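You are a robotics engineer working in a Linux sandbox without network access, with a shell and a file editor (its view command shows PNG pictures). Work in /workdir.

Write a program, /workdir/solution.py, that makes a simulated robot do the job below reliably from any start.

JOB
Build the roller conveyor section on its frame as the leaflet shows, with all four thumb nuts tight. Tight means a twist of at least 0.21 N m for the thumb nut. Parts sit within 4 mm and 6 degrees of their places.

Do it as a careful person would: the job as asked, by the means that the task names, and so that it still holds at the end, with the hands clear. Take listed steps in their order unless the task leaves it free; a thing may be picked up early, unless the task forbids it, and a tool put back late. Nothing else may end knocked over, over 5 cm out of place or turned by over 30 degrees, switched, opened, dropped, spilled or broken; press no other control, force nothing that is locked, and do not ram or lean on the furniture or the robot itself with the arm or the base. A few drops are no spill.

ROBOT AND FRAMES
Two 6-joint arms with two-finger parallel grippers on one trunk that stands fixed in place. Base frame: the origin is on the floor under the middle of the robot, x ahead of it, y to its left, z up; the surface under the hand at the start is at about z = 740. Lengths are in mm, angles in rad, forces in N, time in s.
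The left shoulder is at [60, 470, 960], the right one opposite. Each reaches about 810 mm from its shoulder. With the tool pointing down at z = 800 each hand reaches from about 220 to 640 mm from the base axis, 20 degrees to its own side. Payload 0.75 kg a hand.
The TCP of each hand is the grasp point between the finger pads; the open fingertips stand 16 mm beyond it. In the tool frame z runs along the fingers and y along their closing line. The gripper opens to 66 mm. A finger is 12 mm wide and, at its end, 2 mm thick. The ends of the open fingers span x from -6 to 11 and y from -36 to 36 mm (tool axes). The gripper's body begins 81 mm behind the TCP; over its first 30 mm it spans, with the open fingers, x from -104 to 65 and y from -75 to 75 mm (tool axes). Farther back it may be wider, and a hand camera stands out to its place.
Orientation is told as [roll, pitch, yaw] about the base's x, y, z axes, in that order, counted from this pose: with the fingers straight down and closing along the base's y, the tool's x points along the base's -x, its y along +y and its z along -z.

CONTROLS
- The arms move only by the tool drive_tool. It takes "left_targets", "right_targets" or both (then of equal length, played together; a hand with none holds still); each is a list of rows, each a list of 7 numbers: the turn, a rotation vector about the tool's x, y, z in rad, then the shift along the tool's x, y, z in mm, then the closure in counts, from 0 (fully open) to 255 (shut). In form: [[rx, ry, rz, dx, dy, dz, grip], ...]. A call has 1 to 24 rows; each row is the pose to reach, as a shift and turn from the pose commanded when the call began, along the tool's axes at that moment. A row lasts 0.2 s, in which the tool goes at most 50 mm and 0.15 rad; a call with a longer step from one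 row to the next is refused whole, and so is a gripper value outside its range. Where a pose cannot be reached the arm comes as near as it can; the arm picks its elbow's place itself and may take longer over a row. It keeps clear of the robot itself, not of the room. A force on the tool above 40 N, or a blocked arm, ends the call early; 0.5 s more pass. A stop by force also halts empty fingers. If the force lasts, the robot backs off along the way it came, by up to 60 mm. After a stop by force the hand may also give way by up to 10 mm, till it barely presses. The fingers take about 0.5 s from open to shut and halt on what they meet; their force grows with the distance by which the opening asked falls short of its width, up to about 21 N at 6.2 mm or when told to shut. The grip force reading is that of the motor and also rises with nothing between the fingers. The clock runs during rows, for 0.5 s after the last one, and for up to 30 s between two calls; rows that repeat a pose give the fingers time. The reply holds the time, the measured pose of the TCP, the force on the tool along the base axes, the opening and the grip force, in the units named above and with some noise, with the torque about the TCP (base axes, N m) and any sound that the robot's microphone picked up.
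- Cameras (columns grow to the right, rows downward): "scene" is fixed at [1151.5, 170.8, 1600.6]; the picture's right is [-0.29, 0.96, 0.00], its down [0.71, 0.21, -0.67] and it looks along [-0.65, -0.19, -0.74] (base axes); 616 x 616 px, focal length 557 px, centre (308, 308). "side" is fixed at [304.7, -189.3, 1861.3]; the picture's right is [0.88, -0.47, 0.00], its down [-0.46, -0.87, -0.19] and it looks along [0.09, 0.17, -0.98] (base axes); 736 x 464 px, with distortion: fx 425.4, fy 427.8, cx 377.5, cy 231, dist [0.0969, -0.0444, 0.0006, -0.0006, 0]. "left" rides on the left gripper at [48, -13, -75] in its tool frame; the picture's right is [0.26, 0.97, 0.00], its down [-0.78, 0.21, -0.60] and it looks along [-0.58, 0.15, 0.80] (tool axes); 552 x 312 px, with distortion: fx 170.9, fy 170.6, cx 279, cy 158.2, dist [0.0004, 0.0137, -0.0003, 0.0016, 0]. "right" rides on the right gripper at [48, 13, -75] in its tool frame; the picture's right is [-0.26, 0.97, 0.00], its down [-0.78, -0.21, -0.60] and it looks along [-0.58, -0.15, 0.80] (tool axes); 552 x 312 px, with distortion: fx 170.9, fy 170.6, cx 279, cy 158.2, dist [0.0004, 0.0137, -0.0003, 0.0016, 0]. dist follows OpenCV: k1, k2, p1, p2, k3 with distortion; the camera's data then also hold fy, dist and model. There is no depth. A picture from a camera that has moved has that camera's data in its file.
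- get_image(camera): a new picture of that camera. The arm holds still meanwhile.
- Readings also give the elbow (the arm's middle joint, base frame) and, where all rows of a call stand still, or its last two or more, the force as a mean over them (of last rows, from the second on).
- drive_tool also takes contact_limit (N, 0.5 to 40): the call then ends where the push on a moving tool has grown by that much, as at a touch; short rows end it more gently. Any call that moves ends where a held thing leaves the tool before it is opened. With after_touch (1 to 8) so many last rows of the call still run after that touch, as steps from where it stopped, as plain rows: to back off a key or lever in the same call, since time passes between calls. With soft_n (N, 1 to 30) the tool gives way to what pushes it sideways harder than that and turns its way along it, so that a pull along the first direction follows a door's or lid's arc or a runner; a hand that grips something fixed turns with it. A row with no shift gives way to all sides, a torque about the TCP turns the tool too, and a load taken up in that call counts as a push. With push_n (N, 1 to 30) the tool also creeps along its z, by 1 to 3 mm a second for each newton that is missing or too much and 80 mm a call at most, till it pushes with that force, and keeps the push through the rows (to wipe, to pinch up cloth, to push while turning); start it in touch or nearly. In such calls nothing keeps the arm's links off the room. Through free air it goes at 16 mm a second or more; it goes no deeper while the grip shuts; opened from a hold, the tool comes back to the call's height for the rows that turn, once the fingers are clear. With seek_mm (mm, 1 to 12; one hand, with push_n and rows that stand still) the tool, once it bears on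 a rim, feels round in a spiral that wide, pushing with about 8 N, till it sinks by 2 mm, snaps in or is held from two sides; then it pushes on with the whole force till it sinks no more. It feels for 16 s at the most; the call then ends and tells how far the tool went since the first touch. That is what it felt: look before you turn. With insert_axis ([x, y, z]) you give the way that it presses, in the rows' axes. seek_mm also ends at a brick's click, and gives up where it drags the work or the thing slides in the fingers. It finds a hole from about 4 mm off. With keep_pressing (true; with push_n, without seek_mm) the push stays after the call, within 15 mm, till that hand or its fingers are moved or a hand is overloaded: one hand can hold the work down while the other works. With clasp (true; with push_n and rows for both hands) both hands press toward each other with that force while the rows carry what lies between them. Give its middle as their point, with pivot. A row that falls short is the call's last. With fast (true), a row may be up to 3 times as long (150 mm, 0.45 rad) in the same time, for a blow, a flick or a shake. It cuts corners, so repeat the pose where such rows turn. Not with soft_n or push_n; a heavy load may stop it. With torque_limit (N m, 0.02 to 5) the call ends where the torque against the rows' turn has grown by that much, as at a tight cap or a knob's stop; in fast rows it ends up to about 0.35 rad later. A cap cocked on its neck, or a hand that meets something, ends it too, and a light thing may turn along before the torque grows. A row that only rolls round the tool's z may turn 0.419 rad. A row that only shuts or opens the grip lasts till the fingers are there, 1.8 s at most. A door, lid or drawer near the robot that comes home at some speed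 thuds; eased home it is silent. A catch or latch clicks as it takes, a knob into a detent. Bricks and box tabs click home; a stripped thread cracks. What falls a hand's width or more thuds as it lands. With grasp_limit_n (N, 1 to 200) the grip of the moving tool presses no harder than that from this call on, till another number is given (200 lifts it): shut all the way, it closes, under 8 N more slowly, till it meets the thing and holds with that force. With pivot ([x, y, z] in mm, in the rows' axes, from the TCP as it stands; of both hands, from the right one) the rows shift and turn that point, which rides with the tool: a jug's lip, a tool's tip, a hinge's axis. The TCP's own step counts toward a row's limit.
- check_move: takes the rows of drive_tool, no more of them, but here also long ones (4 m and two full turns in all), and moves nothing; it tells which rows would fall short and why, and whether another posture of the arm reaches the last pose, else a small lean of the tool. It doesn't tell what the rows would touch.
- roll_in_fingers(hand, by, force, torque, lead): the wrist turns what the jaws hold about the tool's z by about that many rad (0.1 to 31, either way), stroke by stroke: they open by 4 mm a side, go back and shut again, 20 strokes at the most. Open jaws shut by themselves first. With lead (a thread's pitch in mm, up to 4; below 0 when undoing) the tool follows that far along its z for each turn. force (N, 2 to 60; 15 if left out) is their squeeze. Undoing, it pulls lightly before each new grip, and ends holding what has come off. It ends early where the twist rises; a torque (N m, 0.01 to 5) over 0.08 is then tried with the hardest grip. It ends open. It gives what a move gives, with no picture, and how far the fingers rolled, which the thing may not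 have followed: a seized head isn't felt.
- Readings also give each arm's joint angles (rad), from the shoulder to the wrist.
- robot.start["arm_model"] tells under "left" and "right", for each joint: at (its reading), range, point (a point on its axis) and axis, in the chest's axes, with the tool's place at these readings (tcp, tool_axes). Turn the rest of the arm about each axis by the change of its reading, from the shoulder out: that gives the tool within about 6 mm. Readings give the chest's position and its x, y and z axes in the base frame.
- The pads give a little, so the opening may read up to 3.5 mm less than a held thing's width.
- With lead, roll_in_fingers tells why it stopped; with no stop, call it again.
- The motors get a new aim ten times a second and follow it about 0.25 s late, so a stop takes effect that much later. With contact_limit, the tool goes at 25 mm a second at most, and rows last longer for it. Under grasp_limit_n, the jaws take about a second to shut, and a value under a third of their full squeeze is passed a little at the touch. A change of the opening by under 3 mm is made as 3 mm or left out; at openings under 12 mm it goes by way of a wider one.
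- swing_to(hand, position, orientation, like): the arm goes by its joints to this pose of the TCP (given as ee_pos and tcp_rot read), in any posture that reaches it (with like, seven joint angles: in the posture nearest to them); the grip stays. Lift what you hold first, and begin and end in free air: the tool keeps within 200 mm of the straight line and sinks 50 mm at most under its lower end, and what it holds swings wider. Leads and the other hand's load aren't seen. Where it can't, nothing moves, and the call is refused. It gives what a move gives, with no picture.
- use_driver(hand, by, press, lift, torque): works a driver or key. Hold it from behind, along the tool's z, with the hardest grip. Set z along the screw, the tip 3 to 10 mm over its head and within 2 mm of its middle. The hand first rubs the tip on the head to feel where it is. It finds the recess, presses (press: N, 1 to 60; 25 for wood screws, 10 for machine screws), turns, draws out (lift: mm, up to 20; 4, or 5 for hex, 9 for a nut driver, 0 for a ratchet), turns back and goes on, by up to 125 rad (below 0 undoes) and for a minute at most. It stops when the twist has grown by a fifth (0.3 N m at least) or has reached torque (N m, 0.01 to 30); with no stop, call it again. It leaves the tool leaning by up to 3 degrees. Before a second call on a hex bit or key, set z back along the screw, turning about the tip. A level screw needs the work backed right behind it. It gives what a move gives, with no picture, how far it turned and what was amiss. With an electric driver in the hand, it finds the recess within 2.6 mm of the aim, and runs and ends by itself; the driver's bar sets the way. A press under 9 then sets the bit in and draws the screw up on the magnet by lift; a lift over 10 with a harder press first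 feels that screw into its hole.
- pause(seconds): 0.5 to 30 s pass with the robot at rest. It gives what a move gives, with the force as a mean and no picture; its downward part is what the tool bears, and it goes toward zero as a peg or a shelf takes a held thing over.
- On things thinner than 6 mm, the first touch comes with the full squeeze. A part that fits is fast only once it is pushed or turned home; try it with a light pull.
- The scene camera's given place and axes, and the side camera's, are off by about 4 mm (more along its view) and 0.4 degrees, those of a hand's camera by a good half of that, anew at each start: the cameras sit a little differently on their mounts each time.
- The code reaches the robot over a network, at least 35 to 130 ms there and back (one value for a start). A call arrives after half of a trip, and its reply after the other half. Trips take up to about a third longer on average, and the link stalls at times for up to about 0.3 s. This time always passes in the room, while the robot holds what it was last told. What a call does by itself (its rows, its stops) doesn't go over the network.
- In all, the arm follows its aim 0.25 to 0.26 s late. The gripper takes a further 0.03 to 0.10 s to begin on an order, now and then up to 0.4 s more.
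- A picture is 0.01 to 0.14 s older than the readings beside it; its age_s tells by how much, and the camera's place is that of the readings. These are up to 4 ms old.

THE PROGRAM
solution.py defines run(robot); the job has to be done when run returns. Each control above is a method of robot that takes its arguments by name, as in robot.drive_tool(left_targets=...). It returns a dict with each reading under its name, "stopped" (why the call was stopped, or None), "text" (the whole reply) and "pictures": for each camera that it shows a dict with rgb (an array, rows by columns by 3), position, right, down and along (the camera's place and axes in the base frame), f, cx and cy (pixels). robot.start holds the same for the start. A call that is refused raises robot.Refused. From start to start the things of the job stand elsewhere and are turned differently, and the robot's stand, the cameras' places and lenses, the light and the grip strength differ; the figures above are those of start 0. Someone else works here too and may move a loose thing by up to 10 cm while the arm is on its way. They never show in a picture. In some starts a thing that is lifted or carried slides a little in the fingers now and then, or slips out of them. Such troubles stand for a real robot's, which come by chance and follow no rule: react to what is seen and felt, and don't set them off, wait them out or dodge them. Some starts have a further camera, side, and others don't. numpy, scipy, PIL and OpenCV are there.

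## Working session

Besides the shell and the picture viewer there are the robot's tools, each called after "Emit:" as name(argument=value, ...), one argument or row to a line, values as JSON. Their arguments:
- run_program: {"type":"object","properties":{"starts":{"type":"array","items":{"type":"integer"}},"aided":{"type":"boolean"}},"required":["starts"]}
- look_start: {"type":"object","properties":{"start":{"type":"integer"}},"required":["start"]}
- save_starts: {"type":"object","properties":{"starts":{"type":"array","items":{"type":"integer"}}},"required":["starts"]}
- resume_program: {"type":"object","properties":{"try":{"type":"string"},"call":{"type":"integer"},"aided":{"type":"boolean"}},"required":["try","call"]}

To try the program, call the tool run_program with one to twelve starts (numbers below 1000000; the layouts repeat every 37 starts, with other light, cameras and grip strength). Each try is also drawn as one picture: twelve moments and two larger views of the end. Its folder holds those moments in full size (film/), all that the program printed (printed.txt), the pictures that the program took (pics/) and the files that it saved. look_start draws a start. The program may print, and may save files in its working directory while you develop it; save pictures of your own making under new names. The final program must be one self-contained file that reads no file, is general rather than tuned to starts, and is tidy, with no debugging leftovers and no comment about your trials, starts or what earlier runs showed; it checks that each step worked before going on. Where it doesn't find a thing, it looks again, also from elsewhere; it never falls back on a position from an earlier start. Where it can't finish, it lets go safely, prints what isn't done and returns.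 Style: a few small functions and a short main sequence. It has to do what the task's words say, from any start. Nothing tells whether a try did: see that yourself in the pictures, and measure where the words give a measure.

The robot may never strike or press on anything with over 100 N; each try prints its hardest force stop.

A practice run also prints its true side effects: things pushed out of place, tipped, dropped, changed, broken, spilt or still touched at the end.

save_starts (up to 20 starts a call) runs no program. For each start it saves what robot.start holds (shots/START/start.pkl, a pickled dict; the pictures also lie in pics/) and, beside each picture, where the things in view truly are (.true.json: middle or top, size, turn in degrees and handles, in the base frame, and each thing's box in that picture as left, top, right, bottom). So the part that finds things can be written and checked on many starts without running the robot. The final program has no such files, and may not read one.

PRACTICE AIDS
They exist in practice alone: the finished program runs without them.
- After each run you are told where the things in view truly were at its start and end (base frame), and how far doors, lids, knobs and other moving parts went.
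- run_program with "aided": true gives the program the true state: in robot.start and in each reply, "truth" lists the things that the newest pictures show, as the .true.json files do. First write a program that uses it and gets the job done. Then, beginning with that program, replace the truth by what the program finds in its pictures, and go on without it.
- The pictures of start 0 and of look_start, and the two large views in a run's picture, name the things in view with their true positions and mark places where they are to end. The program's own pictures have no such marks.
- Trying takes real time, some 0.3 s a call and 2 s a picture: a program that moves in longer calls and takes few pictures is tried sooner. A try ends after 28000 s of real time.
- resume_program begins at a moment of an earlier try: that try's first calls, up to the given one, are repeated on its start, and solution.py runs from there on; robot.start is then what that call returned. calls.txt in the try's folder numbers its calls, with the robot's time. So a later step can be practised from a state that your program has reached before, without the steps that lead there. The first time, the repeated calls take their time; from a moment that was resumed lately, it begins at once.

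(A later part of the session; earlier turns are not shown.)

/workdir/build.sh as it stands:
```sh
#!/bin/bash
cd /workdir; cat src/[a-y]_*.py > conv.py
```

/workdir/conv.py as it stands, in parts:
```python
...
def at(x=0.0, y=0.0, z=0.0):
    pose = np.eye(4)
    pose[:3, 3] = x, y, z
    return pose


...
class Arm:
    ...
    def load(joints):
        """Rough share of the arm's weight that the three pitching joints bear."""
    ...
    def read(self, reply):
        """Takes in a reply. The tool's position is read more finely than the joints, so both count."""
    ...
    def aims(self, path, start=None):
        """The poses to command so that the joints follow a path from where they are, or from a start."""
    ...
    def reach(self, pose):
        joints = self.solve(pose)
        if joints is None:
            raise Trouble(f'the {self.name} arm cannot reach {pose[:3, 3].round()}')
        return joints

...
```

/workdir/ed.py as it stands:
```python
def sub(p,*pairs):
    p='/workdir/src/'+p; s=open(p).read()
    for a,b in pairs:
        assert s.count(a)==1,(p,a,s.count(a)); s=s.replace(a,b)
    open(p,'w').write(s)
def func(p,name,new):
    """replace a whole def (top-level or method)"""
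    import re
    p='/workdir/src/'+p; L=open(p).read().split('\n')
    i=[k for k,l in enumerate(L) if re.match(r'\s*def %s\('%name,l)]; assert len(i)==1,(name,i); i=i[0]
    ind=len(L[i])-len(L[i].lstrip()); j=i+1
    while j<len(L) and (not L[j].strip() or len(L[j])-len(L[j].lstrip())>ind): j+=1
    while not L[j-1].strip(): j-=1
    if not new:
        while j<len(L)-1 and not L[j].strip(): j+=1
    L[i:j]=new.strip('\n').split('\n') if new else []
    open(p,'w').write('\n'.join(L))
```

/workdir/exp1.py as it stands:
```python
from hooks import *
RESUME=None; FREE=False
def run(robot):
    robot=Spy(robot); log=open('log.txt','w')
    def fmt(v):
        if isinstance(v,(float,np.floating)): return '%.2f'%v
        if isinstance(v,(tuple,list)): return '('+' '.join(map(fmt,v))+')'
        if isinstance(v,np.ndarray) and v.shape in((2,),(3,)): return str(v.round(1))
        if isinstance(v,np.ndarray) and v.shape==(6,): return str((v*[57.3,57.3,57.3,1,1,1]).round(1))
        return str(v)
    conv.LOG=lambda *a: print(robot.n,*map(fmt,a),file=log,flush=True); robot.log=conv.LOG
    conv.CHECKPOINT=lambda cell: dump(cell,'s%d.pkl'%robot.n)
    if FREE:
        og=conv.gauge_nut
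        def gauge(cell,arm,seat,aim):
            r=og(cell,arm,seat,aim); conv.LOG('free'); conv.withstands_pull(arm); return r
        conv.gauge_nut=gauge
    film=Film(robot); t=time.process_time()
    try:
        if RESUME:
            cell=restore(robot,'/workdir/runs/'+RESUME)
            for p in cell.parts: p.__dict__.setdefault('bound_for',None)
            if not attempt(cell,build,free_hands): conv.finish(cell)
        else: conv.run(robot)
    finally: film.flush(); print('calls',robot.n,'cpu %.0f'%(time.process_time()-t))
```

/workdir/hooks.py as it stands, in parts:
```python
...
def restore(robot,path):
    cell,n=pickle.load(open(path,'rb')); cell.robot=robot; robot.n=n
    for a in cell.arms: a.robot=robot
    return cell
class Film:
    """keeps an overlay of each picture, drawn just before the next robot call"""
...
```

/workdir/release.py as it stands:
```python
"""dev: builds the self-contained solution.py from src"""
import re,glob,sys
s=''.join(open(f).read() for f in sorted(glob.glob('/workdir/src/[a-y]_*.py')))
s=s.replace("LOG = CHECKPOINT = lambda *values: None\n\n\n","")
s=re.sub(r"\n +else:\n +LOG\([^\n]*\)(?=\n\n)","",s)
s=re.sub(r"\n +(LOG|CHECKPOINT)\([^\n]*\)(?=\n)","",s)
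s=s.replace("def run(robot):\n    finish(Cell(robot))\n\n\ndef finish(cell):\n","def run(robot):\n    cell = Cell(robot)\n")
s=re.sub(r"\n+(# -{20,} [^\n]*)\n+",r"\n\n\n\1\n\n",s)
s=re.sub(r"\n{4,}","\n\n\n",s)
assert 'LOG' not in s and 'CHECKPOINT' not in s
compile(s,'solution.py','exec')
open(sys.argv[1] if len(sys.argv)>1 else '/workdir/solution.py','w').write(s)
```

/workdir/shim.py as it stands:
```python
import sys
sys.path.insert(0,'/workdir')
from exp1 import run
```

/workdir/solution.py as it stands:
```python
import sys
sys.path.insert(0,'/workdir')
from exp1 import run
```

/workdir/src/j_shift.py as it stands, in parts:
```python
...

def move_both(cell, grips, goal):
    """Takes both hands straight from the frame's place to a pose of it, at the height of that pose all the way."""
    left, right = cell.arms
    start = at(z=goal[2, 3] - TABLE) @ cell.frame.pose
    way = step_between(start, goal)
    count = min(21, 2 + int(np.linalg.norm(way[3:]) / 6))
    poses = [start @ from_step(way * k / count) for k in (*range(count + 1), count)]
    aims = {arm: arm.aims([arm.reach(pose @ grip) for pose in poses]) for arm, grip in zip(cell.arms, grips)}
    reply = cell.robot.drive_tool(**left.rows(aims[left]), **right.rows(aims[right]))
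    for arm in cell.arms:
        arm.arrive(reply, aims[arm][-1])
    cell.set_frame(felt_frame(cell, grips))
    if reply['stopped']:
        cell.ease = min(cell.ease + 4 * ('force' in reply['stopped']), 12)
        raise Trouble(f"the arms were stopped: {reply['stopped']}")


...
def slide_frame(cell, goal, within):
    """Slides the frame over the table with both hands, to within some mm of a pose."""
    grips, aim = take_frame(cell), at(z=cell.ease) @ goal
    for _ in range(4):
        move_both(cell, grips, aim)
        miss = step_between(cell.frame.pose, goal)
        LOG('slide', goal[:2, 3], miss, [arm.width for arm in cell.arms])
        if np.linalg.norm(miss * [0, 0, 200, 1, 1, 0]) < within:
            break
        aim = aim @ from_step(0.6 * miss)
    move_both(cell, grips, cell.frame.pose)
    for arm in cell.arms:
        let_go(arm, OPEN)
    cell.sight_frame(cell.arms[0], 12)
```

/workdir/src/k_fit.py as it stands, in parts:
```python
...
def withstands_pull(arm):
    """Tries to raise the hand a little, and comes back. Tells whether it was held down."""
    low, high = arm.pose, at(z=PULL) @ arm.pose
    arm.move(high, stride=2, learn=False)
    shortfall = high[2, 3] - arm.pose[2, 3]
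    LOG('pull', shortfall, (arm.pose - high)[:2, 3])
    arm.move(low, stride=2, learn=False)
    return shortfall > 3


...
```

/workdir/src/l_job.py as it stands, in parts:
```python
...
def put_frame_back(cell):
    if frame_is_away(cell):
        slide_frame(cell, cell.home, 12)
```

```bash
cd /workdir; python3 - <<'P'
from ed import *
sub('j_shift.py',("""def move_both(cell, grips, goal):
    \"\"\"Takes both hands straight from the frame's place to a pose of it, at the height of that pose all the way.\"\"\"
""","""def move_both(cell, grips, goal, clasp=0.0):
    \"\"\"Takes both hands straight from the frame's place to a pose of it, at the height of that pose all the way.

    Each aims `clasp` mm nearer the other, so that neither pulls itself off its end of the rail.
    \"\"\"
"""),
("""    aims = {arm: arm.aims([arm.reach(pose @ grip) for pose in poses]) for arm, grip in zip(cell.arms, grips)}
""","""    aims = {arm: arm.aims([arm.reach(pose @ at(y=-clasp * arm.side) @ grip) for pose in poses]) for arm, grip in zip(cell.arms, grips)}
"""),
("        move_both(cell, grips, aim)\n","        move_both(cell, grips, aim, 3)\n"))
sub('k_fit.py',("return shortfall > 3","return shortfall > 2.2"))
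sub('l_job.py',("slide_frame(cell, cell.home, 12)","slide_frame(cell, cell.home, 3)"))
s=open('exp1.py').read()
s=s.replace("    film=Film(robot)","""    if STOP:
        osl=conv.slide_frame
        def sl(*a):
            osl(*a); raise SystemExit
        conv.slide_frame=sl
    film=Film(robot)""").replace("    finally:","    except SystemExit: pass\n    finally:").replace("FREE=False","FREE=False; STOP=True")
s=s.replace("RESUME=None","RESUME='051_start78/s485.pkl'")
open('exp1.py','w').write(s)
P
./build.sh; ls runs/051_start78/s4*.pkl runs/051_start73/s4*.pkl; head -3 exp1.py
```

```text
runs/051_start73/s421.pkl
runs/051_start73/s453.pkl
runs/051_start78/s421.pkl
runs/051_start78/s455.pkl
runs/051_start78/s484.pkl
from hooks import *
RESUME='051_start78/s485.pkl'; FREE=False; STOP=True
def run(robot):
```

```bash
cd /workdir; python3 - <<'P'
s=open('exp1.py').read()
s=s.replace("RESUME='051_start78/s485.pkl'","RESUME=['051_start78/s484.pkl','051_start73/s453.pkl','050_start67/s608.pkl']")
s=s.replace("            cell=restore(robot,'/workdir/runs/'+RESUME)","""            def miss(f):
                c,n=pickle.load(open('/workdir/runs/'+f,'rb'))
                return sum(abs(np.delete(robot.start[a.name+'_joint angles'],2)-a.joints).sum() for a in c.arms)
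            cell=restore(robot,'/workdir/runs/'+min(RESUME,key=miss))""")
open('exp1.py','w').write(s)
P
ls runs/050_start67/s[56]*.pkl
```

```text
runs/050_start67/s555.pkl
runs/050_start67/s608.pkl
runs/050_start67/s61.pkl
runs/050_start67/s663.pkl
```

Emit:
resume_program(
  try="051_start78",
  call=484,
  aided=true,
)

```text
start 78: the program ran to its end; ended at 862 s after 33 calls; force stops 0; side effects: none; picture: runs/052_start78/film.png
truly, at the start (base frame, mm): steel roller middle [443.0, 245.0, 761.0], turned 0.0 degrees; steel roller middle [551.0, 245.0, 761.0], turned 180.0 degrees; steel roller middle [599.0, 245.0, 761.0], turned 0.0 degrees; brake roller middle [495.0, 245.0, 761.0], turned 0.0 degrees; steel roller middle [703.0, 245.0, 761.0], turned 0.0 degrees; brake roller middle [651.0, 245.0, 761.0], turned 0.0 degrees; end stop middle [620.0, -415.0, 789.0], turned -90.0 degrees; guide bar middle [590.0, -257.0, 748.0], turned 1.0 degrees; guide bar middle [638.0, -369.0, 748.0], turned -3.0 degrees; thumb nut middle [429.0, -57.0, 748.0], turned 66.0 degrees; thumb nut middle [412.0, 32.0, 748.0], turned 92.0 degrees; thumb nut middle [394.0, 102.0, 748.0], turned 81.0 degrees; thumb nut middle [407.0, -186.0, 748.0], turned -11.0 degrees; conveyor frame middle [600.0, -50.0, 777.0], turned -90.0 degrees
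truly, at the end (base frame, mm): steel roller middle [432.0, -54.0, 780.0], turned 91.0 degrees; steel roller middle [432.0, -3.0, 780.0], turned -89.0 degrees; steel roller middle [432.0, -154.0, 780.0], turned -89.0 degrees; brake roller middle [431.0, -104.0, 780.0], turned 91.0 degrees; steel roller middle [433.0, 46.0, 780.0], turned -89.0 degrees; brake roller middle [433.0, -203.0, 780.0], turned -90.0 degrees; end stop middle [435.0, -240.0, 791.0], turned -90.0 degrees; guide bar middle [344.0, -89.0, 796.0], turned -90.0 degrees; guide bar middle [638.0, -369.0, 748.0], turned -3.0 degrees; thumb nut middle [436.0, -431.0, 748.0], turned 20.0 degrees; thumb nut middle [434.0, 478.0, 748.0], turned 137.0 degrees; thumb nut middle [434.0, 389.0, 748.0], turned 112.0 degrees; thumb nut middle [416.0, -342.0, 748.0], turned -40.0 degrees; conveyor frame middle [432.0, -89.0, 777.0], turned -90.0 degrees
calls 517 cpu 4
```

Emit:
resume_program(
  try="051_start73",
  call=453,
  aided=true,
)

```text
start 73: the program ran to its end; ended at 826 s after 36 calls; force stops 0; side effects: none; picture: runs/053_start73/film.png
truly, at the start (base frame, mm): steel roller middle [393.0, 245.0, 761.0], turned 0.0 degrees; steel roller middle [501.0, 245.0, 761.0], turned 180.0 degrees; steel roller middle [549.0, 245.0, 761.0], turned 0.0 degrees; brake roller middle [445.0, 245.0, 761.0], turned 0.0 degrees; steel roller middle [653.0, 245.0, 761.0], turned 0.0 degrees; brake roller middle [601.0, 245.0, 761.0], turned 0.0 degrees; end stop middle [570.0, -415.0, 789.0], turned -90.0 degrees; guide bar middle [540.0, -276.0, 748.0], turned 0.0 degrees; guide bar middle [533.0, -347.0, 748.0], turned 2.0 degrees; thumb nut middle [346.0, 58.0, 748.0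], turned -3.0 degrees; thumb nut middle [336.0, -138.0, 748.0], turned -76.0 degrees; thumb nut middle [403.0, 15.0, 748.0], turned 46.0 degrees; thumb nut middle [396.0, -193.0, 748.0], turned 99.0 degrees; conveyor frame middle [550.0, -50.0, 777.0], turned -90.0 degrees
truly, at the end (base frame, mm): steel roller middle [385.0, -53.0, 780.0], turned 90.0 degrees; steel roller middle [384.0, -2.0, 780.0], turned -90.0 degrees; steel roller middle [385.0, -152.0, 780.0], turned -90.0 degrees; brake roller middle [384.0, -202.0, 780.0], turned 90.0 degrees; steel roller middle [385.0, 48.0, 780.0], turned -90.0 degrees; brake roller middle [384.0, -103.0, 780.0], turned 90.0 degrees; end stop middle [386.0, -239.0, 791.0], turned -90.0 degrees; guide bar middle [296.0, -87.0, 796.0], turned -90.0 degrees; guide bar middle [533.0, -347.0, 748.0], turned 2.0 degrees; thumb nut middle [436.0, 391.0, 748.0], turned 42.0 degrees; thumb nut middle [434.0, -538.0, 748.0], turned -136.0 degrees; thumb nut middle [440.0, 481.0, 748.0], turned 75.0 degrees; thumb nut middle [433.0, -448.0, 748.0], turned 56.0 degrees; conveyor frame middle [384.0, -87.0, 777.0], turned -90.0 degrees
calls 489 cpu 3
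```

```bash
cd /workdir; for d in $(ls -d runs/05[2-9]*); do echo == $d; grep -a -v TRUTH $d/log.txt | cut -c1-150 | head; grep -a -E ' drive [lr] (1[2-9]|2.) p \[ ?[23].* (79.|80.|78.)\.\]' $d/forces.txt | cut -c1-90; done
```

```text
== runs/052_start78
504 slide [432. -90.] [ 0.   0.  -0.2  0.3 -5.   0. ] (33.10 32.90)
505 slide [432. -90.] [ 0.   0.  -0.2  0.3 -1.   0. ] (33.10 32.90)
504 drive l 16 p [345.  81. 795.] F [-13.  20.   4.] M [-0.1 -0.5  0.2] w 33.1 q [ 0.83  0
504 drive r 16 p [ 341. -258.  793.] F [10.  9. -9.] M [ 0.  -0.5 -0.1] w 32.9 q [ 0.48  0
== runs/053_start73
475 slide [385. -90.] [ 0.   0.  -0.5  0.4 -3.6  0. ] (33.00 33.00)
476 slide [385. -90.] [ 0.   0.  -0.3  0.3 -1.8  0. ] (33.00 33.00)
477 slide [385. -90.] [ 0.   0.  -0.2  0.5 -0.8  0. ] (33.00 33.00)
475 drive l 15 p [290.  73. 795.] F [-10.  16.   3.] M [-0.1 -0.5  0.3] w 33.0 q [ 0.95  0
475 drive r 15 p [ 302. -255.  797.] F [ 12.   9. -17.] M [-0.  -0.5 -0. ] w 33.0 q [ 0.5 
```

```bash
cd /workdir; sed -i "s/^RESUME=.*/RESUME=None; FREE=False; STOP=False/" exp1.py; python3 release.py; wc solution.py; grep -n "open(\|LOG\|CHECKPOINT\|truth" solution.py; python3 -m pyflakes solution.py 2>&1 | head; cp solution.py rel_a.py
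```

```text
 1900 11518 88634 solution.py
python3.13: No module named pyflakes
```

Emit:
run_program(
  starts=[75,76,77,79,80,81,82,83,84,85,88,90],
)

```text
start 75: the program ran to its end; ended at 1563 s after 928 calls; force stops 0; side effects: none; picture: runs/054_start75/film.png
truly, at the start (base frame, mm): steel roller middle [443.0, 345.0, 761.0], turned 0.0 degrees; steel roller middle [551.0, 345.0, 761.0], turned 180.0 degrees; steel roller middle [599.0, 345.0, 761.0], turned 0.0 degrees; brake roller middle [495.0, 345.0, 761.0], turned 0.0 degrees; steel roller middle [703.0, 345.0, 761.0], turned 0.0 degrees; brake roller middle [651.0, 345.0, 761.0], turned 0.0 degrees; end stop middle [620.0, -315.0, 789.0], turned -90.0 degrees; guide bar middle [607.0, -439.0, 748.0], turned -15.0 degrees; guide bar middle [591.0, -230.0, 748.0], turned 3.0 degrees; thumb nut middle [454.0, 165.0, 748.0], turned -177.0 degrees; thumb nut middle [385.0, 358.0, 748.0], turned -147.0 degrees; thumb nut middle [432.0, -16.0, 748.0], turned 138.0 degrees; thumb nut middle [401.0, 149.0, 748.0], turned -158.0 degrees; conveyor frame middle [600.0, 50.0, 777.0], turned -90.0 degrees
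truly, at the end (base frame, mm): steel roller middle [598.0, 86.0, 780.0], turned 90.0 degrees; steel roller middle [598.0, 137.0, 780.0], turned -90.0 degrees; steel roller middle [597.0, -14.0, 780.0], turned 90.0 degrees; brake roller middle [597.0, -64.0, 780.0], turned 90.0 degrees; steel roller middle [598.0, 186.0, 780.0], turned -90.0 degrees; brake roller middle [597.0, 37.0, 780.0], turned -90.0 degrees; end stop middle [598.0, -100.0, 791.0], turned -90.0 degrees; guide bar middle [687.0, 51.0, 796.0], turned -90.0 degrees; guide bar middle [509.0, 52.0, 796.0], turned -90.0 degrees; thumb nut middle [687.0, 161.0, 812.0], turned -35.0 degrees; thumb nut middle [509.0, 162.0, 812.0], turned -54.0 degrees; thumb nut middle [509.0, -58.0, 812.0], turned -7.0 degrees; thumb nut middle [687.0, -59.0, 812.0], turned -13.0 degrees
Setback: the right arm was stopped: stopped in row 6 (right hand): the held thing left the tool; the commanded pose is now the measured one

start 76: the program ran to its end; ended at 1865 s after 1057 calls; force stops 0; side effects: none; picture: runs/054_start76/film.png
truly, at the start (base frame, mm): steel roller middle [393.0, 245.0, 761.0], turned 0.0 degrees; steel roller middle [501.0, 245.0, 761.0], turned 180.0 degrees; steel roller middle [549.0, 245.0, 761.0], turned 0.0 degrees; brake roller middle [445.0, 245.0, 761.0], turned 0.0 degrees; steel roller middle [653.0, 245.0, 761.0], turned 0.0 degrees; brake roller middle [601.0, 245.0, 761.0], turned 0.0 degrees; end stop middle [570.0, -415.0, 789.0], turned -90.0 degrees; guide bar middle [544.0, -286.0, 748.0], turned -1.0 degrees; guide bar middle [544.0, -354.0, 748.0], turned -177.0 degrees; thumb nut middle [333.0, 242.0, 748.0], turned 37.0 degrees;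 thumb nut middle [383.0, -22.0, 748.0], turned -139.0 degrees; thumb nut middle [403.0, -176.0, 748.0], turned -146.0 degrees; thumb nut middle [340.0, -199.0, 748.0], turned -173.0 degrees; conveyor frame middle [550.0, -50.0, 777.0], turned -90.0 degrees
truly, at the end (base frame, mm): steel roller middle [548.0, -14.0, 780.0], turned -90.0 degrees; steel roller middle [548.0, 36.0, 780.0], turned -90.0 degrees; steel roller middle [547.0, -114.0, 780.0], turned -90.0 degrees; brake roller middle [545.0, -164.0, 780.0], turned 90.0 degrees; steel roller middle [547.0, 86.0, 780.0], turned -90.0 degrees; brake roller middle [546.0, -63.0, 780.0], turned -90.0 degrees; end stop middle [548.0, -201.0, 791.0], turned -90.0 degrees; guide bar middle [458.0, -48.0, 796.0], turned -90.0 degrees; guide bar middle [635.0, -49.0, 796.0], turned 90.0 degrees; thumb nut middle [458.0, 61.0, 812.0], turned 159.0 degrees; thumb nut middle [636.0, 61.0, 812.0], turned 83.0 degrees; thumb nut middle [636.0, -159.0, 812.0], turned -5.0 degrees; thumb nut middle [458.0, -159.0, 812.0], turned -38.0 degrees
Setback: the left arm cannot reach [390. -35. 824.]
Setback: the guide bar has been moved

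start 77: the program ran to its end; ended at 1425 s after 838 calls; force stops 0; side effects: none; picture: runs/054_start77/film.png
truly, at the start (base frame, mm): steel roller middle [343.0, 345.0, 761.0], turned 0.0 degrees; steel roller middle [451.0, 345.0, 761.0], turned 180.0 degrees; steel roller middle [499.0, 345.0, 761.0], turned 0.0 degrees; brake roller middle [395.0, 345.0, 761.0], turned 0.0 degrees; steel roller middle [603.0, 345.0, 761.0], turned 0.0 degrees; brake roller middle [551.0, 345.0, 761.0], turned 0.0 degrees; end stop middle [520.0, -315.0, 789.0], turned -90.0 degrees; guide bar middle [459.0, -168.0, 748.0], turned -1.0 degrees; guide bar middle [584.0, -268.0, 748.0], turned 0.0 degrees; thumb nut middle [349.0, -115.0, 748.0], turned -140.0 degrees; thumb nut middle [327.0, 179.0, 748.0], turned -138.0 degrees; thumb nut middle [347.0, 64.0, 748.0], turned 86.0 degrees; thumb nut middle [298.0, -25.0, 748.0], turned -43.0 degrees; conveyor frame middle [500.0, 50.0, 777.0], turned -90.0 degrees; conveyor leaflet middle [776.0, -3.0, 873.0], turned -90.0 degrees
truly, at the end (base frame, mm): steel roller middle [497.0, 84.0, 780.0], turned 90.0 degrees; steel roller middle [498.0, 134.0, 780.0], turned -90.0 degrees; steel roller middle [495.0, -16.0, 780.0], turned 90.0 degrees; brake roller middle [496.0, -66.0, 780.0], turned -90.0 degrees; steel roller middle [498.0, 184.0, 780.0], turned 90.0 degrees; brake roller middle [496.0, 34.0, 780.0], turned 90.0 degrees; end stop middle [495.0, -103.0, 791.0], turned -91.0 degrees; guide bar middle [408.0, 49.0, 796.0], turned -90.0 degrees; guide bar middle [586.0, 49.0, 796.0], turned -90.0 degrees; thumb nut middle [586.0, -61.0, 812.0], turned 8.0 degrees; thumb nut middle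 [408.0, 159.0, 812.0], turned -13.0 degrees; thumb nut middle [586.0, 159.0, 812.0], turned -120.0 degrees; thumb nut middle [408.0, -61.0, 812.0], turned 84.0 degrees

start 79: the program ran to its end; ended at 1691 s after 1025 calls; force stops 0; side effects: none; picture: runs/054_start79/film.png
truly, at the start (base frame, mm): steel roller middle [343.0, 345.0, 761.0], turned 0.0 degrees; steel roller middle [451.0, 345.0, 761.0], turned 180.0 degrees; steel roller middle [499.0, 345.0, 761.0], turned 0.0 degrees; brake roller middle [395.0, 345.0, 761.0], turned 0.0 degrees; steel roller middle [603.0, 345.0, 761.0], turned 0.0 degrees; brake roller middle [551.0, 345.0, 761.0], turned 0.0 degrees; end stop middle [520.0, -315.0, 789.0], turned -90.0 degrees; guide bar middle [489.0, -180.0, 748.0], turned 3.0 degrees; guide bar middle [463.0, -249.0, 748.0], turned 0.0 degrees; thumb nut middle [313.0, 223.0, 748.0], turned 33.0 degrees; thumb nut middle [644.0, 194.0, 748.0], turned -95.0 degrees; thumb nut middle [297.0, 94.0, 748.0], turned -7.0 degrees; thumb nut middle [321.0, -8.0, 748.0], turned 88.0 degrees; conveyor frame middle [500.0, 50.0, 777.0], turned -90.0 degrees
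truly, at the end (base frame, mm): steel roller middle [499.0, 84.0, 780.0], turned 89.0 degrees; steel roller middle [500.0, 134.0, 780.0], turned -91.0 degrees; steel roller middle [498.0, -16.0, 780.0], turned 89.0 degrees; brake roller middle [498.0, -66.0, 780.0], turned -91.0 degrees; steel roller middle [502.0, 183.0, 780.0], turned 90.0 degrees; brake roller middle [500.0, 34.0, 780.0], turned 90.0 degrees; end stop middle [497.0, -103.0, 791.0], turned -91.0 degrees; guide bar middle [411.0, 50.0, 796.0], turned -90.0 degrees; guide bar middle [588.0, 48.0, 796.0], turned 89.0 degrees; thumb nut middle [411.0, 160.0, 812.0], turned 159.0 degrees; thumb nut middle [589.0, 158.0, 812.0], turned 90.0 degrees; thumb nut middle [587.0, -62.0, 812.0], turned 50.0 degrees; thumb nut middle [409.0, -60.0, 812.0], turned -135.0 degrees
Setback: the right arm was stopped: stopped in row 6 (right hand): the held thing left the tool; the commanded pose is now the measured one
Setback: the right arm was stopped: stopped in row 6 (right hand): the held thing left the tool; the commanded pose is now the measured one
Setback: the arms were stopped: stopped in row 6 (right hand): the held thing left the tool; the commanded pose is now the measured one

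start 80: the program ran to its end; ended at 1423 s after 862 calls; force stops 0; side effects: none; picture: runs/054_start80/film.png
truly, at the start (base frame, mm): steel roller middle [343.0, 295.0, 761.0], turned 0.0 degrees; steel roller middle [451.0, 295.0, 761.0], turned 180.0 degrees; steel roller middle [499.0, 295.0, 761.0], turned 0.0 degrees; brake roller middle [395.0, 295.0, 761.0], turned 0.0 degrees; steel roller middle [603.0, 295.0, 761.0], turned 0.0 degrees; brake roller middle [551.0, 295.0, 761.0], turned 0.0 degrees; end stop middle [520.0, -365.0, 789.0], turned -90.0 degrees; guide bar middle [460.0, -220.0, 748.0], turned -4.0 degrees; guide bar middle [440.0, -310.0, 748.0], turned 1.0 degrees; thumb nut middle [340.0, -98.0, 748.0], turned 71.0 degrees; thumb nut middle [283.0, 26.0, 748.0], turned -17.0 degrees; thumb nut middle [326.0, -153.0, 748.0], turned 73.0 degrees; thumb nut middle [348.0, -38.0, 748.0], turned -17.0 degrees; conveyor frame middle [500.0, 0.0, 777.0], turned -90.0 degrees; conveyor leaflet middle [778.0, -120.0, 873.0], turned -84.0 degrees
truly, at the end (base frame, mm): steel roller middle [498.0, 34.0, 780.0], turned 90.0 degrees; steel roller middle [500.0, 84.0, 780.0], turned -90.0 degrees; steel roller middle [496.0, -65.0, 780.0], turned -90.0 degrees; brake roller middle [498.0, -116.0, 780.0], turned -90.0 degrees; steel roller middle [499.0, 134.0, 780.0], turned 90.0 degrees; brake roller middle [499.0, -16.0, 780.0], turned 90.0 degrees; end stop middle [497.0, -153.0, 791.0], turned -90.0 degrees; guide bar middle [409.0, 0.0, 796.0], turned -90.0 degrees; guide bar middle [587.0, -1.0, 796.0], turned -90.0 degrees; thumb nut middle [587.0, -111.0, 812.0], turned -169.0 degrees; thumb nut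 middle [410.0, 110.0, 812.0], turned 124.0 degrees; thumb nut middle [409.0, -110.0, 812.0], turned -119.0 degrees; thumb nut middle [588.0, 109.0, 812.0], turned 93.0 degrees

start 81: the program ran to its end; ended at 1473 s after 866 calls; force stops 0; side effects: none; picture: runs/054_start81/film.png
truly, at the start (base frame, mm): steel roller middle [393.0, 295.0, 761.0], turned 0.0 degrees; steel roller middle [501.0, 295.0, 761.0], turned 180.0 degrees; steel roller middle [549.0, 295.0, 761.0], turned 0.0 degrees; brake roller middle [445.0, 295.0, 761.0], turned 0.0 degrees; steel roller middle [653.0, 295.0, 761.0], turned 0.0 degrees; brake roller middle [601.0, 295.0, 761.0], turned 0.0 degrees; end stop middle [570.0, -365.0, 789.0], turned -90.0 degrees; guide bar middle [561.0, -214.0, 748.0], turned 2.0 degrees; guide bar middle [498.0, -303.0, 748.0], turned 2.0 degrees; thumb nut middle [403.0, -142.0, 748.0], turned 174.0 degrees; thumb nut middle [340.0, 151.0, 748.0], turned -41.0 degrees; thumb nut middle [405.0, 64.0, 748.0], turned 120.0 degrees; thumb nut middle [357.0, -23.0, 748.0], turned -174.0 degrees; conveyor frame middle [550.0, 0.0, 777.0], turned -90.0 degrees
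truly, at the end (base frame, mm): steel roller middle [545.0, 35.0, 780.0], turned 90.0 degrees; steel roller middle [546.0, 86.0, 780.0], turned -90.0 degrees; steel roller middle [545.0, -64.0, 780.0], turned -90.0 degrees; brake roller middle [543.0, -113.0, 780.0], turned -90.0 degrees; steel roller middle [545.0, 136.0, 780.0], turned -90.0 degrees; brake roller middle [546.0, -15.0, 780.0], turned 90.0 degrees; end stop middle [545.0, -151.0, 791.0], turned -90.0 degrees; guide bar middle [456.0, 0.0, 796.0], turned -90.0 degrees; guide bar middle [635.0, 2.0, 796.0], turned -90.0 degrees; thumb nut middle [456.0, -109.0, 812.0], turned -33.0 degrees; thumb nut middle [456.0, 111.0, 812.0], turned 86.0 degrees; thumb nut middle [634.0, 111.0, 812.0], turned -98.0 degrees; thumb nut middle [634.0, -109.0, 812.0], turned -50.0 degrees

start 82: the program ran to its end; ended at 1526 s after 913 calls; force stops 0; side effects: none; picture: runs/054_start82/film.png
truly, at the start (base frame, mm): steel roller middle [393.0, 245.0, 761.0], turned 0.0 degrees; steel roller middle [501.0, 245.0, 761.0], turned 180.0 degrees; steel roller middle [549.0, 245.0, 761.0], turned 0.0 degrees; brake roller middle [445.0, 245.0, 761.0], turned 0.0 degrees; steel roller middle [653.0, 245.0, 761.0], turned 0.0 degrees; brake roller middle [601.0, 245.0, 761.0], turned 0.0 degrees; end stop middle [570.0, -415.0, 789.0], turned -90.0 degrees; guide bar middle [487.0, -273.0, 748.0], turned 5.0 degrees; guide bar middle [535.0, -342.0, 748.0], turned 2.0 degrees; thumb nut middle [388.0, -6.0, 748.0], turned -80.0 degrees; thumb nut middle [407.0, 123.0, 748.0], turned 178.0 degrees; thumb nut middle [371.0, -73.0, 748.0], turned -31.0 degrees; thumb nut middle [333.0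, 36.0, 748.0], turned -26.0 degrees; conveyor frame middle [550.0, -50.0, 777.0], turned -90.0 degrees
truly, at the end (base frame, mm): steel roller middle [550.0, -16.0, 780.0], turned 90.0 degrees; steel roller middle [550.0, 35.0, 780.0], turned -90.0 degrees; steel roller middle [548.0, -115.0, 780.0], turned -90.0 degrees; brake roller middle [550.0, -165.0, 780.0], turned 90.0 degrees; steel roller middle [549.0, 84.0, 780.0], turned 90.0 degrees; brake roller middle [548.0, -66.0, 780.0], turned 90.0 degrees; end stop middle [550.0, -202.0, 791.0], turned -90.0 degrees; guide bar middle [461.0, -49.0, 796.0], turned -90.0 degrees; guide bar middle [638.0, -50.0, 796.0], turned -90.0 degrees; thumb nut middle [638.0, -160.0, 812.0], turned 40.0 degrees; thumb nut middle [460.0, 60.0, 812.0], turned -66.0 degrees; thumb nut middle [460.0, -160.0, 812.0], turned 85.0 degrees; thumb nut middle [638.0, 60.0, 812.0], turned 131.0 degrees

start 83: the program ran to its end; ended at 1504 s after 903 calls; force stops 0; side effects: none; picture: runs/054_start83/film.png
truly, at the start (base frame, mm): steel roller middle [343.0, 295.0, 761.0], turned 0.0 degrees; steel roller middle [451.0, 295.0, 761.0], turned 180.0 degrees; steel roller middle [499.0, 295.0, 761.0], turned 0.0 degrees; brake roller middle [395.0, 295.0, 761.0], turned 0.0 degrees; steel roller middle [603.0, 295.0, 761.0], turned 0.0 degrees; brake roller middle [551.0, 295.0, 761.0], turned 0.0 degrees; end stop middle [520.0, -365.0, 789.0], turned -90.0 degrees; guide bar middle [459.0, -219.0, 748.0], turned 4.0 degrees; guide bar middle [471.0, -304.0, 748.0], turned -5.0 degrees; thumb nut middle [311.0, 106.0, 748.0], turned 157.0 degrees; thumb nut middle [326.0, 25.0, 748.0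], turned 10.0 degrees; thumb nut middle [294.0, -71.0, 748.0], turned 68.0 degrees; thumb nut middle [340.0, -141.0, 748.0], turned -170.0 degrees; conveyor frame middle [500.0, 0.0, 777.0], turned -90.0 degrees
truly, at the end (base frame, mm): steel roller middle [499.0, 33.0, 780.0], turned 90.0 degrees; steel roller middle [499.0, 84.0, 780.0], turned -90.0 degrees; steel roller middle [498.0, -65.0, 780.0], turned -90.0 degrees; brake roller middle [496.0, -117.0, 780.0], turned 90.0 degrees; steel roller middle [500.0, 133.0, 780.0], turned 90.0 degrees; brake roller middle [499.0, -17.0, 780.0], turned 90.0 degrees; end stop middle [497.0, -153.0, 791.0], turned -91.0 degrees; guide bar middle [411.0, 0.0, 796.0], turned -90.0 degrees; guide bar middle [588.0, -1.0, 796.0], turned -90.0 degrees; thumb nut middle [410.0, 110.0, 812.0], turned 110.0 degrees; thumb nut middle [588.0, 109.0, 812.0], turned -177.0 degrees; thumb nut middle [587.0, -111.0, 812.0], turned -165.0 degrees; thumb nut middle [409.0, -110.0, 812.0], turned 8.0 degrees
Setback: the thumb nut has been moved

start 84: the program ran to its end; ended at 1508 s after 901 calls; force stops 0; side effects: none; picture: runs/054_start84/film.png
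truly, at the start (base frame, mm): steel roller middle [293.0, 395.0, 761.0], turned 0.0 degrees; steel roller middle [401.0, 395.0, 761.0], turned 180.0 degrees; steel roller middle [449.0, 395.0, 761.0], turned 0.0 degrees; brake roller middle [345.0, 395.0, 761.0], turned 0.0 degrees; steel roller middle [553.0, 395.0, 761.0], turned 0.0 degrees; brake roller middle [501.0, 395.0, 761.0], turned 0.0 degrees; end stop middle [470.0, -265.0, 789.0], turned -90.0 degrees; guide bar middle [483.0, -393.0, 748.0], turned -154.0 degrees; guide bar middle [429.0, -184.0, 748.0], turned -4.0 degrees; thumb nut middle [593.0, 146.0, 748.0], turned -176.0 degrees; thumb nut middle [296.0, 49.0, 748.0], turned 87.0 degrees; thumb nut middle [301.0, 175.0, 748.0], turned 5.0 degrees; thumb nut middle [341.0, -121.0, 748.0], turned -74.0 degrees; conveyor frame middle [450.0, 100.0, 777.0], turned -90.0 degrees; conveyor leaflet middle [739.0, 124.0, 873.0], turned -86.0 degrees
truly, at the end (base frame, mm): steel roller middle [450.0, 233.0, 780.0], turned 90.0 degrees; steel roller middle [449.0, 134.0, 780.0], turned -91.0 degrees; steel roller middle [449.0, 33.0, 780.0], turned 90.0 degrees; brake roller middle [448.0, 84.0, 780.0], turned 89.0 degrees; steel roller middle [450.0, 183.0, 780.0], turned 90.0 degrees; brake roller middle [446.0, -17.0, 780.0], turned 90.0 degrees; end stop middle [447.0, -53.0, 791.0], turned -90.0 degrees; guide bar middle [538.0, 99.0, 796.0], turned 90.0 degrees; guide bar middle [360.0, 101.0, 796.0], turned -90.0 degrees; thumb nut middle [538.0, 208.0, 812.0], turned -127.0 degrees; thumb nut middle [536.0, -12.0, 812.0], turned -158.0 degrees; thumb nut middle [360.0, 210.0, 812.0], turned 121.0 degrees; thumb nut middle [358.0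, -10.0, 812.0], turned 90.0 degrees

start 85: the program ran to its end; ended at 1501 s after 887 calls; force stops 5, the hardest at 40 N; side effects: none; picture: runs/054_start85/film.png
truly, at the start (base frame, mm): steel roller middle [343.0, 345.0, 761.0], turned 0.0 degrees; steel roller middle [451.0, 345.0, 761.0], turned 180.0 degrees; steel roller middle [499.0, 345.0, 761.0], turned 0.0 degrees; brake roller middle [395.0, 345.0, 761.0], turned 0.0 degrees; steel roller middle [603.0, 345.0, 761.0], turned 0.0 degrees; brake roller middle [551.0, 345.0, 761.0], turned 0.0 degrees; end stop middle [520.0, -315.0, 789.0], turned -90.0 degrees; guide bar middle [449.0, -169.0, 748.0], turned 1.0 degrees; guide bar middle [481.0, -252.0, 748.0], turned -10.0 degrees; thumb nut middle [302.0, 134.0, 748.0], turned 35.0 degrees; thumb nut middle [283.0, 205.0, 748.0], turned -16.0 degrees; thumb nut middle [353.0, -35.0, 748.0], turned -107.0 degrees; thumb nut middle [363.0, 120.0, 748.0], turned 3.0 degrees; conveyor frame middle [500.0, 50.0, 777.0], turned -90.0 degrees
truly, at the end (base frame, mm): steel roller middle [340.0, 32.0, 780.0], turned 104.0 degrees; steel roller middle [328.0, 81.0, 780.0], turned -76.0 degrees; steel roller middle [364.0, -65.0, 780.0], turned 104.0 degrees; brake roller middle [372.0, -114.0, 780.0], turned 104.0 degrees; steel roller middle [317.0, 129.0, 780.0], turned 104.0 degrees; brake roller middle [348.0, -17.0, 780.0], turned 104.0 degrees; end stop middle [384.0, -150.0, 791.0], turned -76.0 degrees; guide bar middle [260.0, -23.0, 796.0], turned -76.0 degrees; guide bar middle [433.0, 18.0, 796.0], turned -76.0 degrees; thumb nut middle [407.0, 126.0, 819.0], turned -110.0 degrees; thumb nut middle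 [234.0, 84.0, 812.0], turned 107.0 degrees; thumb nut middle [459.0, -88.0, 812.0], turned -29.0 degrees; thumb nut middle [286.0, -130.0, 812.0], turned 99.0 degrees
Setback: the thumb nut has been moved
Setback: the left arm was stopped: stopped in row 2 (left hand): the force on the tool passed its limit at 40 N (the readings are from after the stop); the commanded pose is now the measured one
Setback: the left arm was stopped: stopped in row 5 (left hand): the arm was blocked; the commanded pose is now the measured one
Setback: the left arm was stopped: stopped in row 5 (left hand): the force on the tool passed its limit at 40 N (the readings are from after the stop); the commanded pose is now the measured one
Setback: the left arm was stopped: stopped in row 3 (left hand): the force on the tool passed its limit at 40 N (the readings are from after the stop); the commanded pose is now the measured one
Setback: the left arm was stopped: stopped in row 5 (left hand): the arm was blocked; the commanded pose is now the measured one
Setback: the left arm was stopped: stopped in row 3 (left hand): the force on the tool passed its limit at 40 N (the readings are from after the stop); the commanded pose is now the measured one
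Setback: the left arm was stopped: stopped in row 3 (left hand): the force on the tool passed its limit at 40 N (the readings are from after the stop); the commanded pose is now the measured one
Setback: the left arm was stopped: stopped in row 5 (left hand): the arm was blocked; the commanded pose is now the measured one
Setback: the left arm was stopped: stopped in row 4 (left hand): the held thing left the tool; the commanded pose is now the measured one
Setback: the frame is not where it was
Not done: thumb nut to the stud at +89, +110; frame to where it stood

start 88: the program ran to its end; ended at 1412 s after 829 calls; force stops 0; side effects: none; picture: runs/054_start88/film.png
truly, at the start (base frame, mm): steel roller middle [393.0, 295.0, 761.0], turned 0.0 degrees; steel roller middle [501.0, 295.0, 761.0], turned 180.0 degrees; steel roller middle [549.0, 295.0, 761.0], turned 0.0 degrees; brake roller middle [445.0, 295.0, 761.0], turned 0.0 degrees; steel roller middle [653.0, 295.0, 761.0], turned 0.0 degrees; brake roller middle [601.0, 295.0, 761.0], turned 0.0 degrees; end stop middle [570.0, -365.0, 789.0], turned -90.0 degrees; guide bar middle [606.0, -225.0, 748.0], turned 1.0 degrees; guide bar middle [579.0, -292.0, 748.0], turned -177.0 degrees; thumb nut middle [405.0, -36.0, 748.0], turned 78.0 degrees; thumb nut middle [339.0, 268.0, 748.0], turned -82.0 degrees; thumb nut middle [384.0, 154.0, 748.0], turned 126.0 degrees; thumb nut middle [386.0, 28.0, 748.0], turned -170.0 degrees; conveyor frame middle [550.0, 0.0, 777.0], turned -90.0 degrees
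truly, at the end (base frame, mm): steel roller middle [548.0, 36.0, 780.0], turned 90.0 degrees; steel roller middle [548.0, 87.0, 780.0], turned -90.0 degrees; steel roller middle [547.0, -64.0, 780.0], turned 90.0 degrees; brake roller middle [547.0, -113.0, 780.0], turned -90.0 degrees; steel roller middle [549.0, 137.0, 780.0], turned -90.0 degrees; brake roller middle [548.0, -14.0, 780.0], turned 90.0 degrees; end stop middle [549.0, -150.0, 791.0], turned -90.0 degrees; guide bar middle [638.0, 2.0, 796.0], turned 90.0 degrees; guide bar middle [460.0, 2.0, 796.0], turned 90.0 degrees; thumb nut middle [460.0, -108.0, 812.0], turned -84.0 degrees; thumb nut middle [459.0, 112.0, 812.0], turned 64.0 degrees; thumb nut middle [637.0, 112.0, 812.0], turned -91.0 degrees; thumb nut middle [638.0, -108.0, 812.0], turned 3.0 degrees
Setback: the guide bar is not where it was

start 90: the program ran to its end; ended at 1645 s after 1002 calls; force stops 0; side effects: none; picture: runs/054_start90/film.png
truly, at the start (base frame, mm): steel roller middle [443.0, 395.0, 761.0], turned 0.0 degrees; steel roller middle [551.0, 395.0, 761.0], turned 180.0 degrees; steel roller middle [599.0, 395.0, 761.0], turned 0.0 degrees; brake roller middle [495.0, 395.0, 761.0], turned 0.0 degrees; steel roller middle [703.0, 395.0, 761.0], turned 0.0 degrees; brake roller middle [651.0, 395.0, 761.0], turned 0.0 degrees; end stop middle [620.0, -265.0, 789.0], turned -90.0 degrees; guide bar middle [544.0, -149.0, 748.0], turned 6.0 degrees; guide bar middle [579.0, -332.0, 748.0], turned -176.0 degrees; thumb nut middle [441.0, 174.0, 748.0], turned -88.0 degrees; thumb nut middle [410.0, 33.0, 748.0], turned 15.0 degrees; thumb nut middle [374.0, 273.0, 748.0],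 turned 35.0 degrees; thumb nut middle [423.0, -54.0, 748.0], turned -39.0 degrees; conveyor frame middle [600.0, 100.0, 777.0], turned -90.0 degrees
truly, at the end (base frame, mm): steel roller middle [600.0, 132.0, 780.0], turned 90.0 degrees; steel roller middle [599.0, 183.0, 780.0], turned -90.0 degrees; steel roller middle [601.0, 32.0, 780.0], turned 90.0 degrees; brake roller middle [597.0, -17.0, 780.0], turned 90.0 degrees; steel roller middle [601.0, 232.0, 780.0], turned -90.0 degrees; brake roller middle [599.0, 83.0, 780.0], turned -90.0 degrees; end stop middle [599.0, -54.0, 791.0], turned -90.0 degrees; guide bar middle [511.0, 99.0, 796.0], turned 90.0 degrees; guide bar middle [688.0, 98.0, 796.0], turned 90.0 degrees; thumb nut middle [689.0, 208.0, 812.0], turned 59.0 degrees; thumb nut middle [688.0, -12.0, 812.0], turned 170.0 degrees; thumb nut middle [511.0, 208.0, 812.0], turned 146.0 degrees; thumb nut middle [510.0, -12.0, 812.0], turned 108.0 degrees
Setback: the guide bar sits too far askew in the fingers
```

```bash
cd /workdir; head -2 exp1.py; ./build.sh; cp shim.py solution.py
```

```text
from hooks import *
RESUME=None; FREE=False; STOP=False
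```

Emit:
run_program(
  starts=[85,76],
  aided=true,
)

```text
start 85: the program ran to its end; ended at 1494 s after 890 calls; force stops 0; side effects: none; picture: runs/055_start85/film.png
truly, at the start (base frame, mm): steel roller middle [343.0, 345.0, 761.0], turned 0.0 degrees; steel roller middle [451.0, 345.0, 761.0], turned 180.0 degrees; steel roller middle [499.0, 345.0, 761.0], turned 0.0 degrees; brake roller middle [395.0, 345.0, 761.0], turned 0.0 degrees; steel roller middle [603.0, 345.0, 761.0], turned 0.0 degrees; brake roller middle [551.0, 345.0, 761.0], turned 0.0 degrees; end stop middle [520.0, -315.0, 789.0], turned -90.0 degrees; guide bar middle [449.0, -169.0, 748.0], turned 1.0 degrees; guide bar middle [481.0, -252.0, 748.0], turned -10.0 degrees; thumb nut middle [302.0, 134.0, 748.0], turned 35.0 degrees; thumb nut middle [283.0, 205.0, 748.0], turned -16.0 degrees; thumb nut middle [353.0, -35.0, 748.0], turned -107.0 degrees; thumb nut middle [363.0, 120.0, 748.0], turned 3.0 degrees; conveyor frame middle [500.0, 50.0, 777.0], turned -90.0 degrees
truly, at the end (base frame, mm): steel roller middle [500.0, 84.0, 780.0], turned 90.0 degrees; steel roller middle [500.0, 135.0, 780.0], turned -90.0 degrees; steel roller middle [499.0, -16.0, 780.0], turned 90.0 degrees; brake roller middle [498.0, -66.0, 780.0], turned 90.0 degrees; steel roller middle [501.0, 184.0, 780.0], turned 90.0 degrees; brake roller middle [499.0, 34.0, 780.0], turned 90.0 degrees; end stop middle [497.0, -103.0, 791.0], turned -91.0 degrees; guide bar middle [410.0, 49.0, 796.0], turned -90.0 degrees; guide bar middle [587.0, 48.0, 796.0], turned -90.0 degrees; thumb nut middle [588.0, 159.0, 812.0], turned -160.0 degrees; thumb nut middle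 [410.0, 160.0, 812.0], turned 109.0 degrees; thumb nut middle [587.0, -61.0, 812.0], turned -46.0 degrees; thumb nut middle [409.0, -60.0, 812.0], turned 87.0 degrees
calls 890 cpu 52

start 76: the program ran to its end; ended at 1734 s after 1015 calls; force stops 0; side effects: none; picture: runs/055_start76/film.png
truly, at the start (base frame, mm): steel roller middle [393.0, 245.0, 761.0], turned 0.0 degrees; steel roller middle [501.0, 245.0, 761.0], turned 180.0 degrees; steel roller middle [549.0, 245.0, 761.0], turned 0.0 degrees; brake roller middle [445.0, 245.0, 761.0], turned 0.0 degrees; steel roller middle [653.0, 245.0, 761.0], turned 0.0 degrees; brake roller middle [601.0, 245.0, 761.0], turned 0.0 degrees; end stop middle [570.0, -415.0, 789.0], turned -90.0 degrees; guide bar middle [544.0, -286.0, 748.0], turned -1.0 degrees; guide bar middle [544.0, -354.0, 748.0], turned -177.0 degrees; thumb nut middle [333.0, 242.0, 748.0], turned 37.0 degrees; thumb nut middle [383.0, -22.0, 748.0], turned -139.0 degrees; thumb nut middle [403.0, -176.0, 748.0], turned -146.0 degrees; thumb nut middle [340.0, -199.0, 748.0], turned -173.0 degrees; conveyor frame middle [550.0, -50.0, 777.0], turned -90.0 degrees
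truly, at the end (base frame, mm): steel roller middle [550.0, -15.0, 780.0], turned 90.0 degrees; steel roller middle [548.0, 35.0, 780.0], turned -90.0 degrees; steel roller middle [549.0, -115.0, 780.0], turned -90.0 degrees; brake roller middle [549.0, -165.0, 780.0], turned -90.0 degrees; steel roller middle [548.0, 85.0, 780.0], turned -90.0 degrees; brake roller middle [548.0, -65.0, 780.0], turned 90.0 degrees; end stop middle [550.0, -202.0, 791.0], turned -90.0 degrees; guide bar middle [461.0, -50.0, 796.0], turned -90.0 degrees; guide bar middle [638.0, -49.0, 796.0], turned 90.0 degrees; thumb nut middle [460.0, 60.0, 812.0], turned 156.0 degrees; thumb nut middle [638.0, 60.0, 812.0], turned 66.0 degrees; thumb nut middle [460.0, -160.0, 812.0], turned 10.0 degrees; thumb nut middle [638.0, -160.0, 812.0], turned -37.0 degrees
Setback: the thumb nut has been moved
Setback: the right arm was stopped: stopped in row 5 (right hand): the held thing left the tool; the commanded pose is now the measured one
calls 1015 cpu 92
```

```bash
cd /workdir; d=$(ls -d runs/*_start85 | tail -1); echo $d; n=$(grep -a -n 'FIT thumb' $d/log.txt | tail -1 | cut -d: -f1); tail -n +$n $d/log.txt | grep -a -v TRUTH | cut -c1-150 | head -50; d=$(ls -d runs/*_start76 | tail -1); grep -a -B14 -A6 'cannot reach' $d/log.txt | cut -c1-150
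```

```text
runs/055_start85
769 FIT thumb nut [ 89. 110.] left 2.7 0.00 [ 0.   0.  11.5]
772 sight thumb nut 0.82 [ 0.   0.   0.   0.7 -0.  -0. ]
778 still thumb nut 0.72 [ 0.  -0.   0.  -0.1 -0.2 -0.1]
788 slip? (0.47 28) (0.51 31) [-0.   2.  -0.   0.2  0.3 -1. ] [-0.1  6.2  0.  -1.9  0.3  0.9]
788 held True (0.49 30) [-0.   0.   0.   1.   0.8 -1.9] [0.1 0.1 0.1 0.6 0.2 1. ]
790 line [-0.1 -0.1 19. ] 0.86
791 touch [-5.  -2.4] [-3.4 -3.9  7.6]
792 touch [5.  2.4] [6.9 1.9 8.8]
792 gauged [-0.   0.   0.   0.7  0.7 -1. ] [ 0.4 -0.9] [ 1.7 -1. ]
793 touch [-1.7  1. ] [-1.1  0.3  6.2]
794 catch [-1.1  0.3  6.2] [-1.1 -0.7  4.8]
795 pull 6.30 [-2.6  1.3]
807 stroke 5.29 0.04 28.80 [-0.5  0.5  6.1]
812 stroke 4.18 0.03 28.40 [-0.7  0.3  5.1]
818 stroke 3.06 0.07 28.00 [-0.7  0.6  2.4]
823 stroke 1.95 0.08 28.80 [ 0.2 -0.1  1.9]
828 stroke 0.84 0.04 28.20 [-0.  -0.1  1. ]
833 stroke 0.20 0.04 28.00 [-1.3  1.4 -0.5]
843 tighten 0.00 0.03 0.02 0.03 0.07 0.06 0.08 0.20 0.28 0.34 0.42 | 0.04 1.80 28.00
850 seated thumb nut 0.90 [-0.  -0.2  0.   0.5  0.3  0.6] [379.9 -29.1]
870 slide [502.8  52.5] [0.  0.  0.8 6.4 2.6 0. ] (32.80 33.20)
871 slide [502.8  52.5] [0.  0.  0.6 4.4 1.4 0. ] (32.80 33.20)
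872 slide [502.8  52.5] [0.  0.  0.2 1.5 0.2 0. ] (32.80 33.20)
886 seated thumb nut 0.81 [-0.1 -0.1  0.   0.3  0.1  0.4] [500.2  51.2]
886 seated guide bar 0.99 [ 0.1  0.3 -0.1 -0.9 -0.6  0.1] [500.2  51.2]
886 seated thumb nut 0.70 [ 0.1 -0.1  0.   0.2 -0.6  0.3] [500.2  51.2]
886 seated thumb nut 0.00 [ 0. -0.  0. -0.  0.  0.] [500.2  51.2]
886 seated thumb nut 0.88 [-0.1  0.2  0.   0.2  0.1 -0.1] [500.2  51.2]
886 seated guide bar 1.00 [-0.2  0.2 -0.1 -0.6  0.2 -0.4] [500.2  51.2]
886 seated brake roller 0.78 [ 0.   0.3 -0.2 -0.6 -1.2 -0.8] [500.2  51.2]
886 seated steel roller 0.75 [-0.   0.8 -0.   0.6 -0.7 -0.1] [500.2  51.2]
886 seated brake roller 0.52 [-0.   0.   0.1 -0.  -0.2  0.3] [500.2  51.2]
886 seated end stop 0.78 [ 0.  -0.1 -0.2 -0.  -0.1  0. ] [500.2  51.2]
886 seated steel roller 0.95 [-0.   0.7 -0.9  0.3 -0.9  0.1] [500.2  51.2]
886 seated steel roller 0.00 [ 0. -0.  0.  0. -0.  0.] [500.2  51.2]
886 seated steel roller 0.72 [ 0.   0.8 -0.5  0.9 -1.1  0.4] [500.2  51.2]
888 seated thumb nut 0.51 [-0.2 -0.  -0.   0.4 -0.1  0.7] [500.2  51.3]
888 seated steel roller 0.96 [ 0.   0.7 -0.7  1.7 -0.8 -0.4] [500.2  51.3]
```

```bash
cd /workdir; d=runs/054_start85; ls $d | head; head -3 $d/calls.txt | cut -c1-300; grep -n -a -i -e stop -e block $d/calls.txt | head -20 | cut -c1-220; ls $d/pics | tail -32 | grep png | tr '\n' ' '
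```

```text
calls.txt
film
film.png
pics
printed.txt
solution.py
1 1.4 s swing_to
2 3.5 s swing_to
3 7.0 s drive_tool
712_right.png 715_right.png 725_right.png 788_right.png 792_left.png 797_left.png 811_left.png 823_left.png 828_left.png 889_left.png 892_left.png 895_left.png 905_left.png 943_left.png 945_left.png 947_left.png 
```

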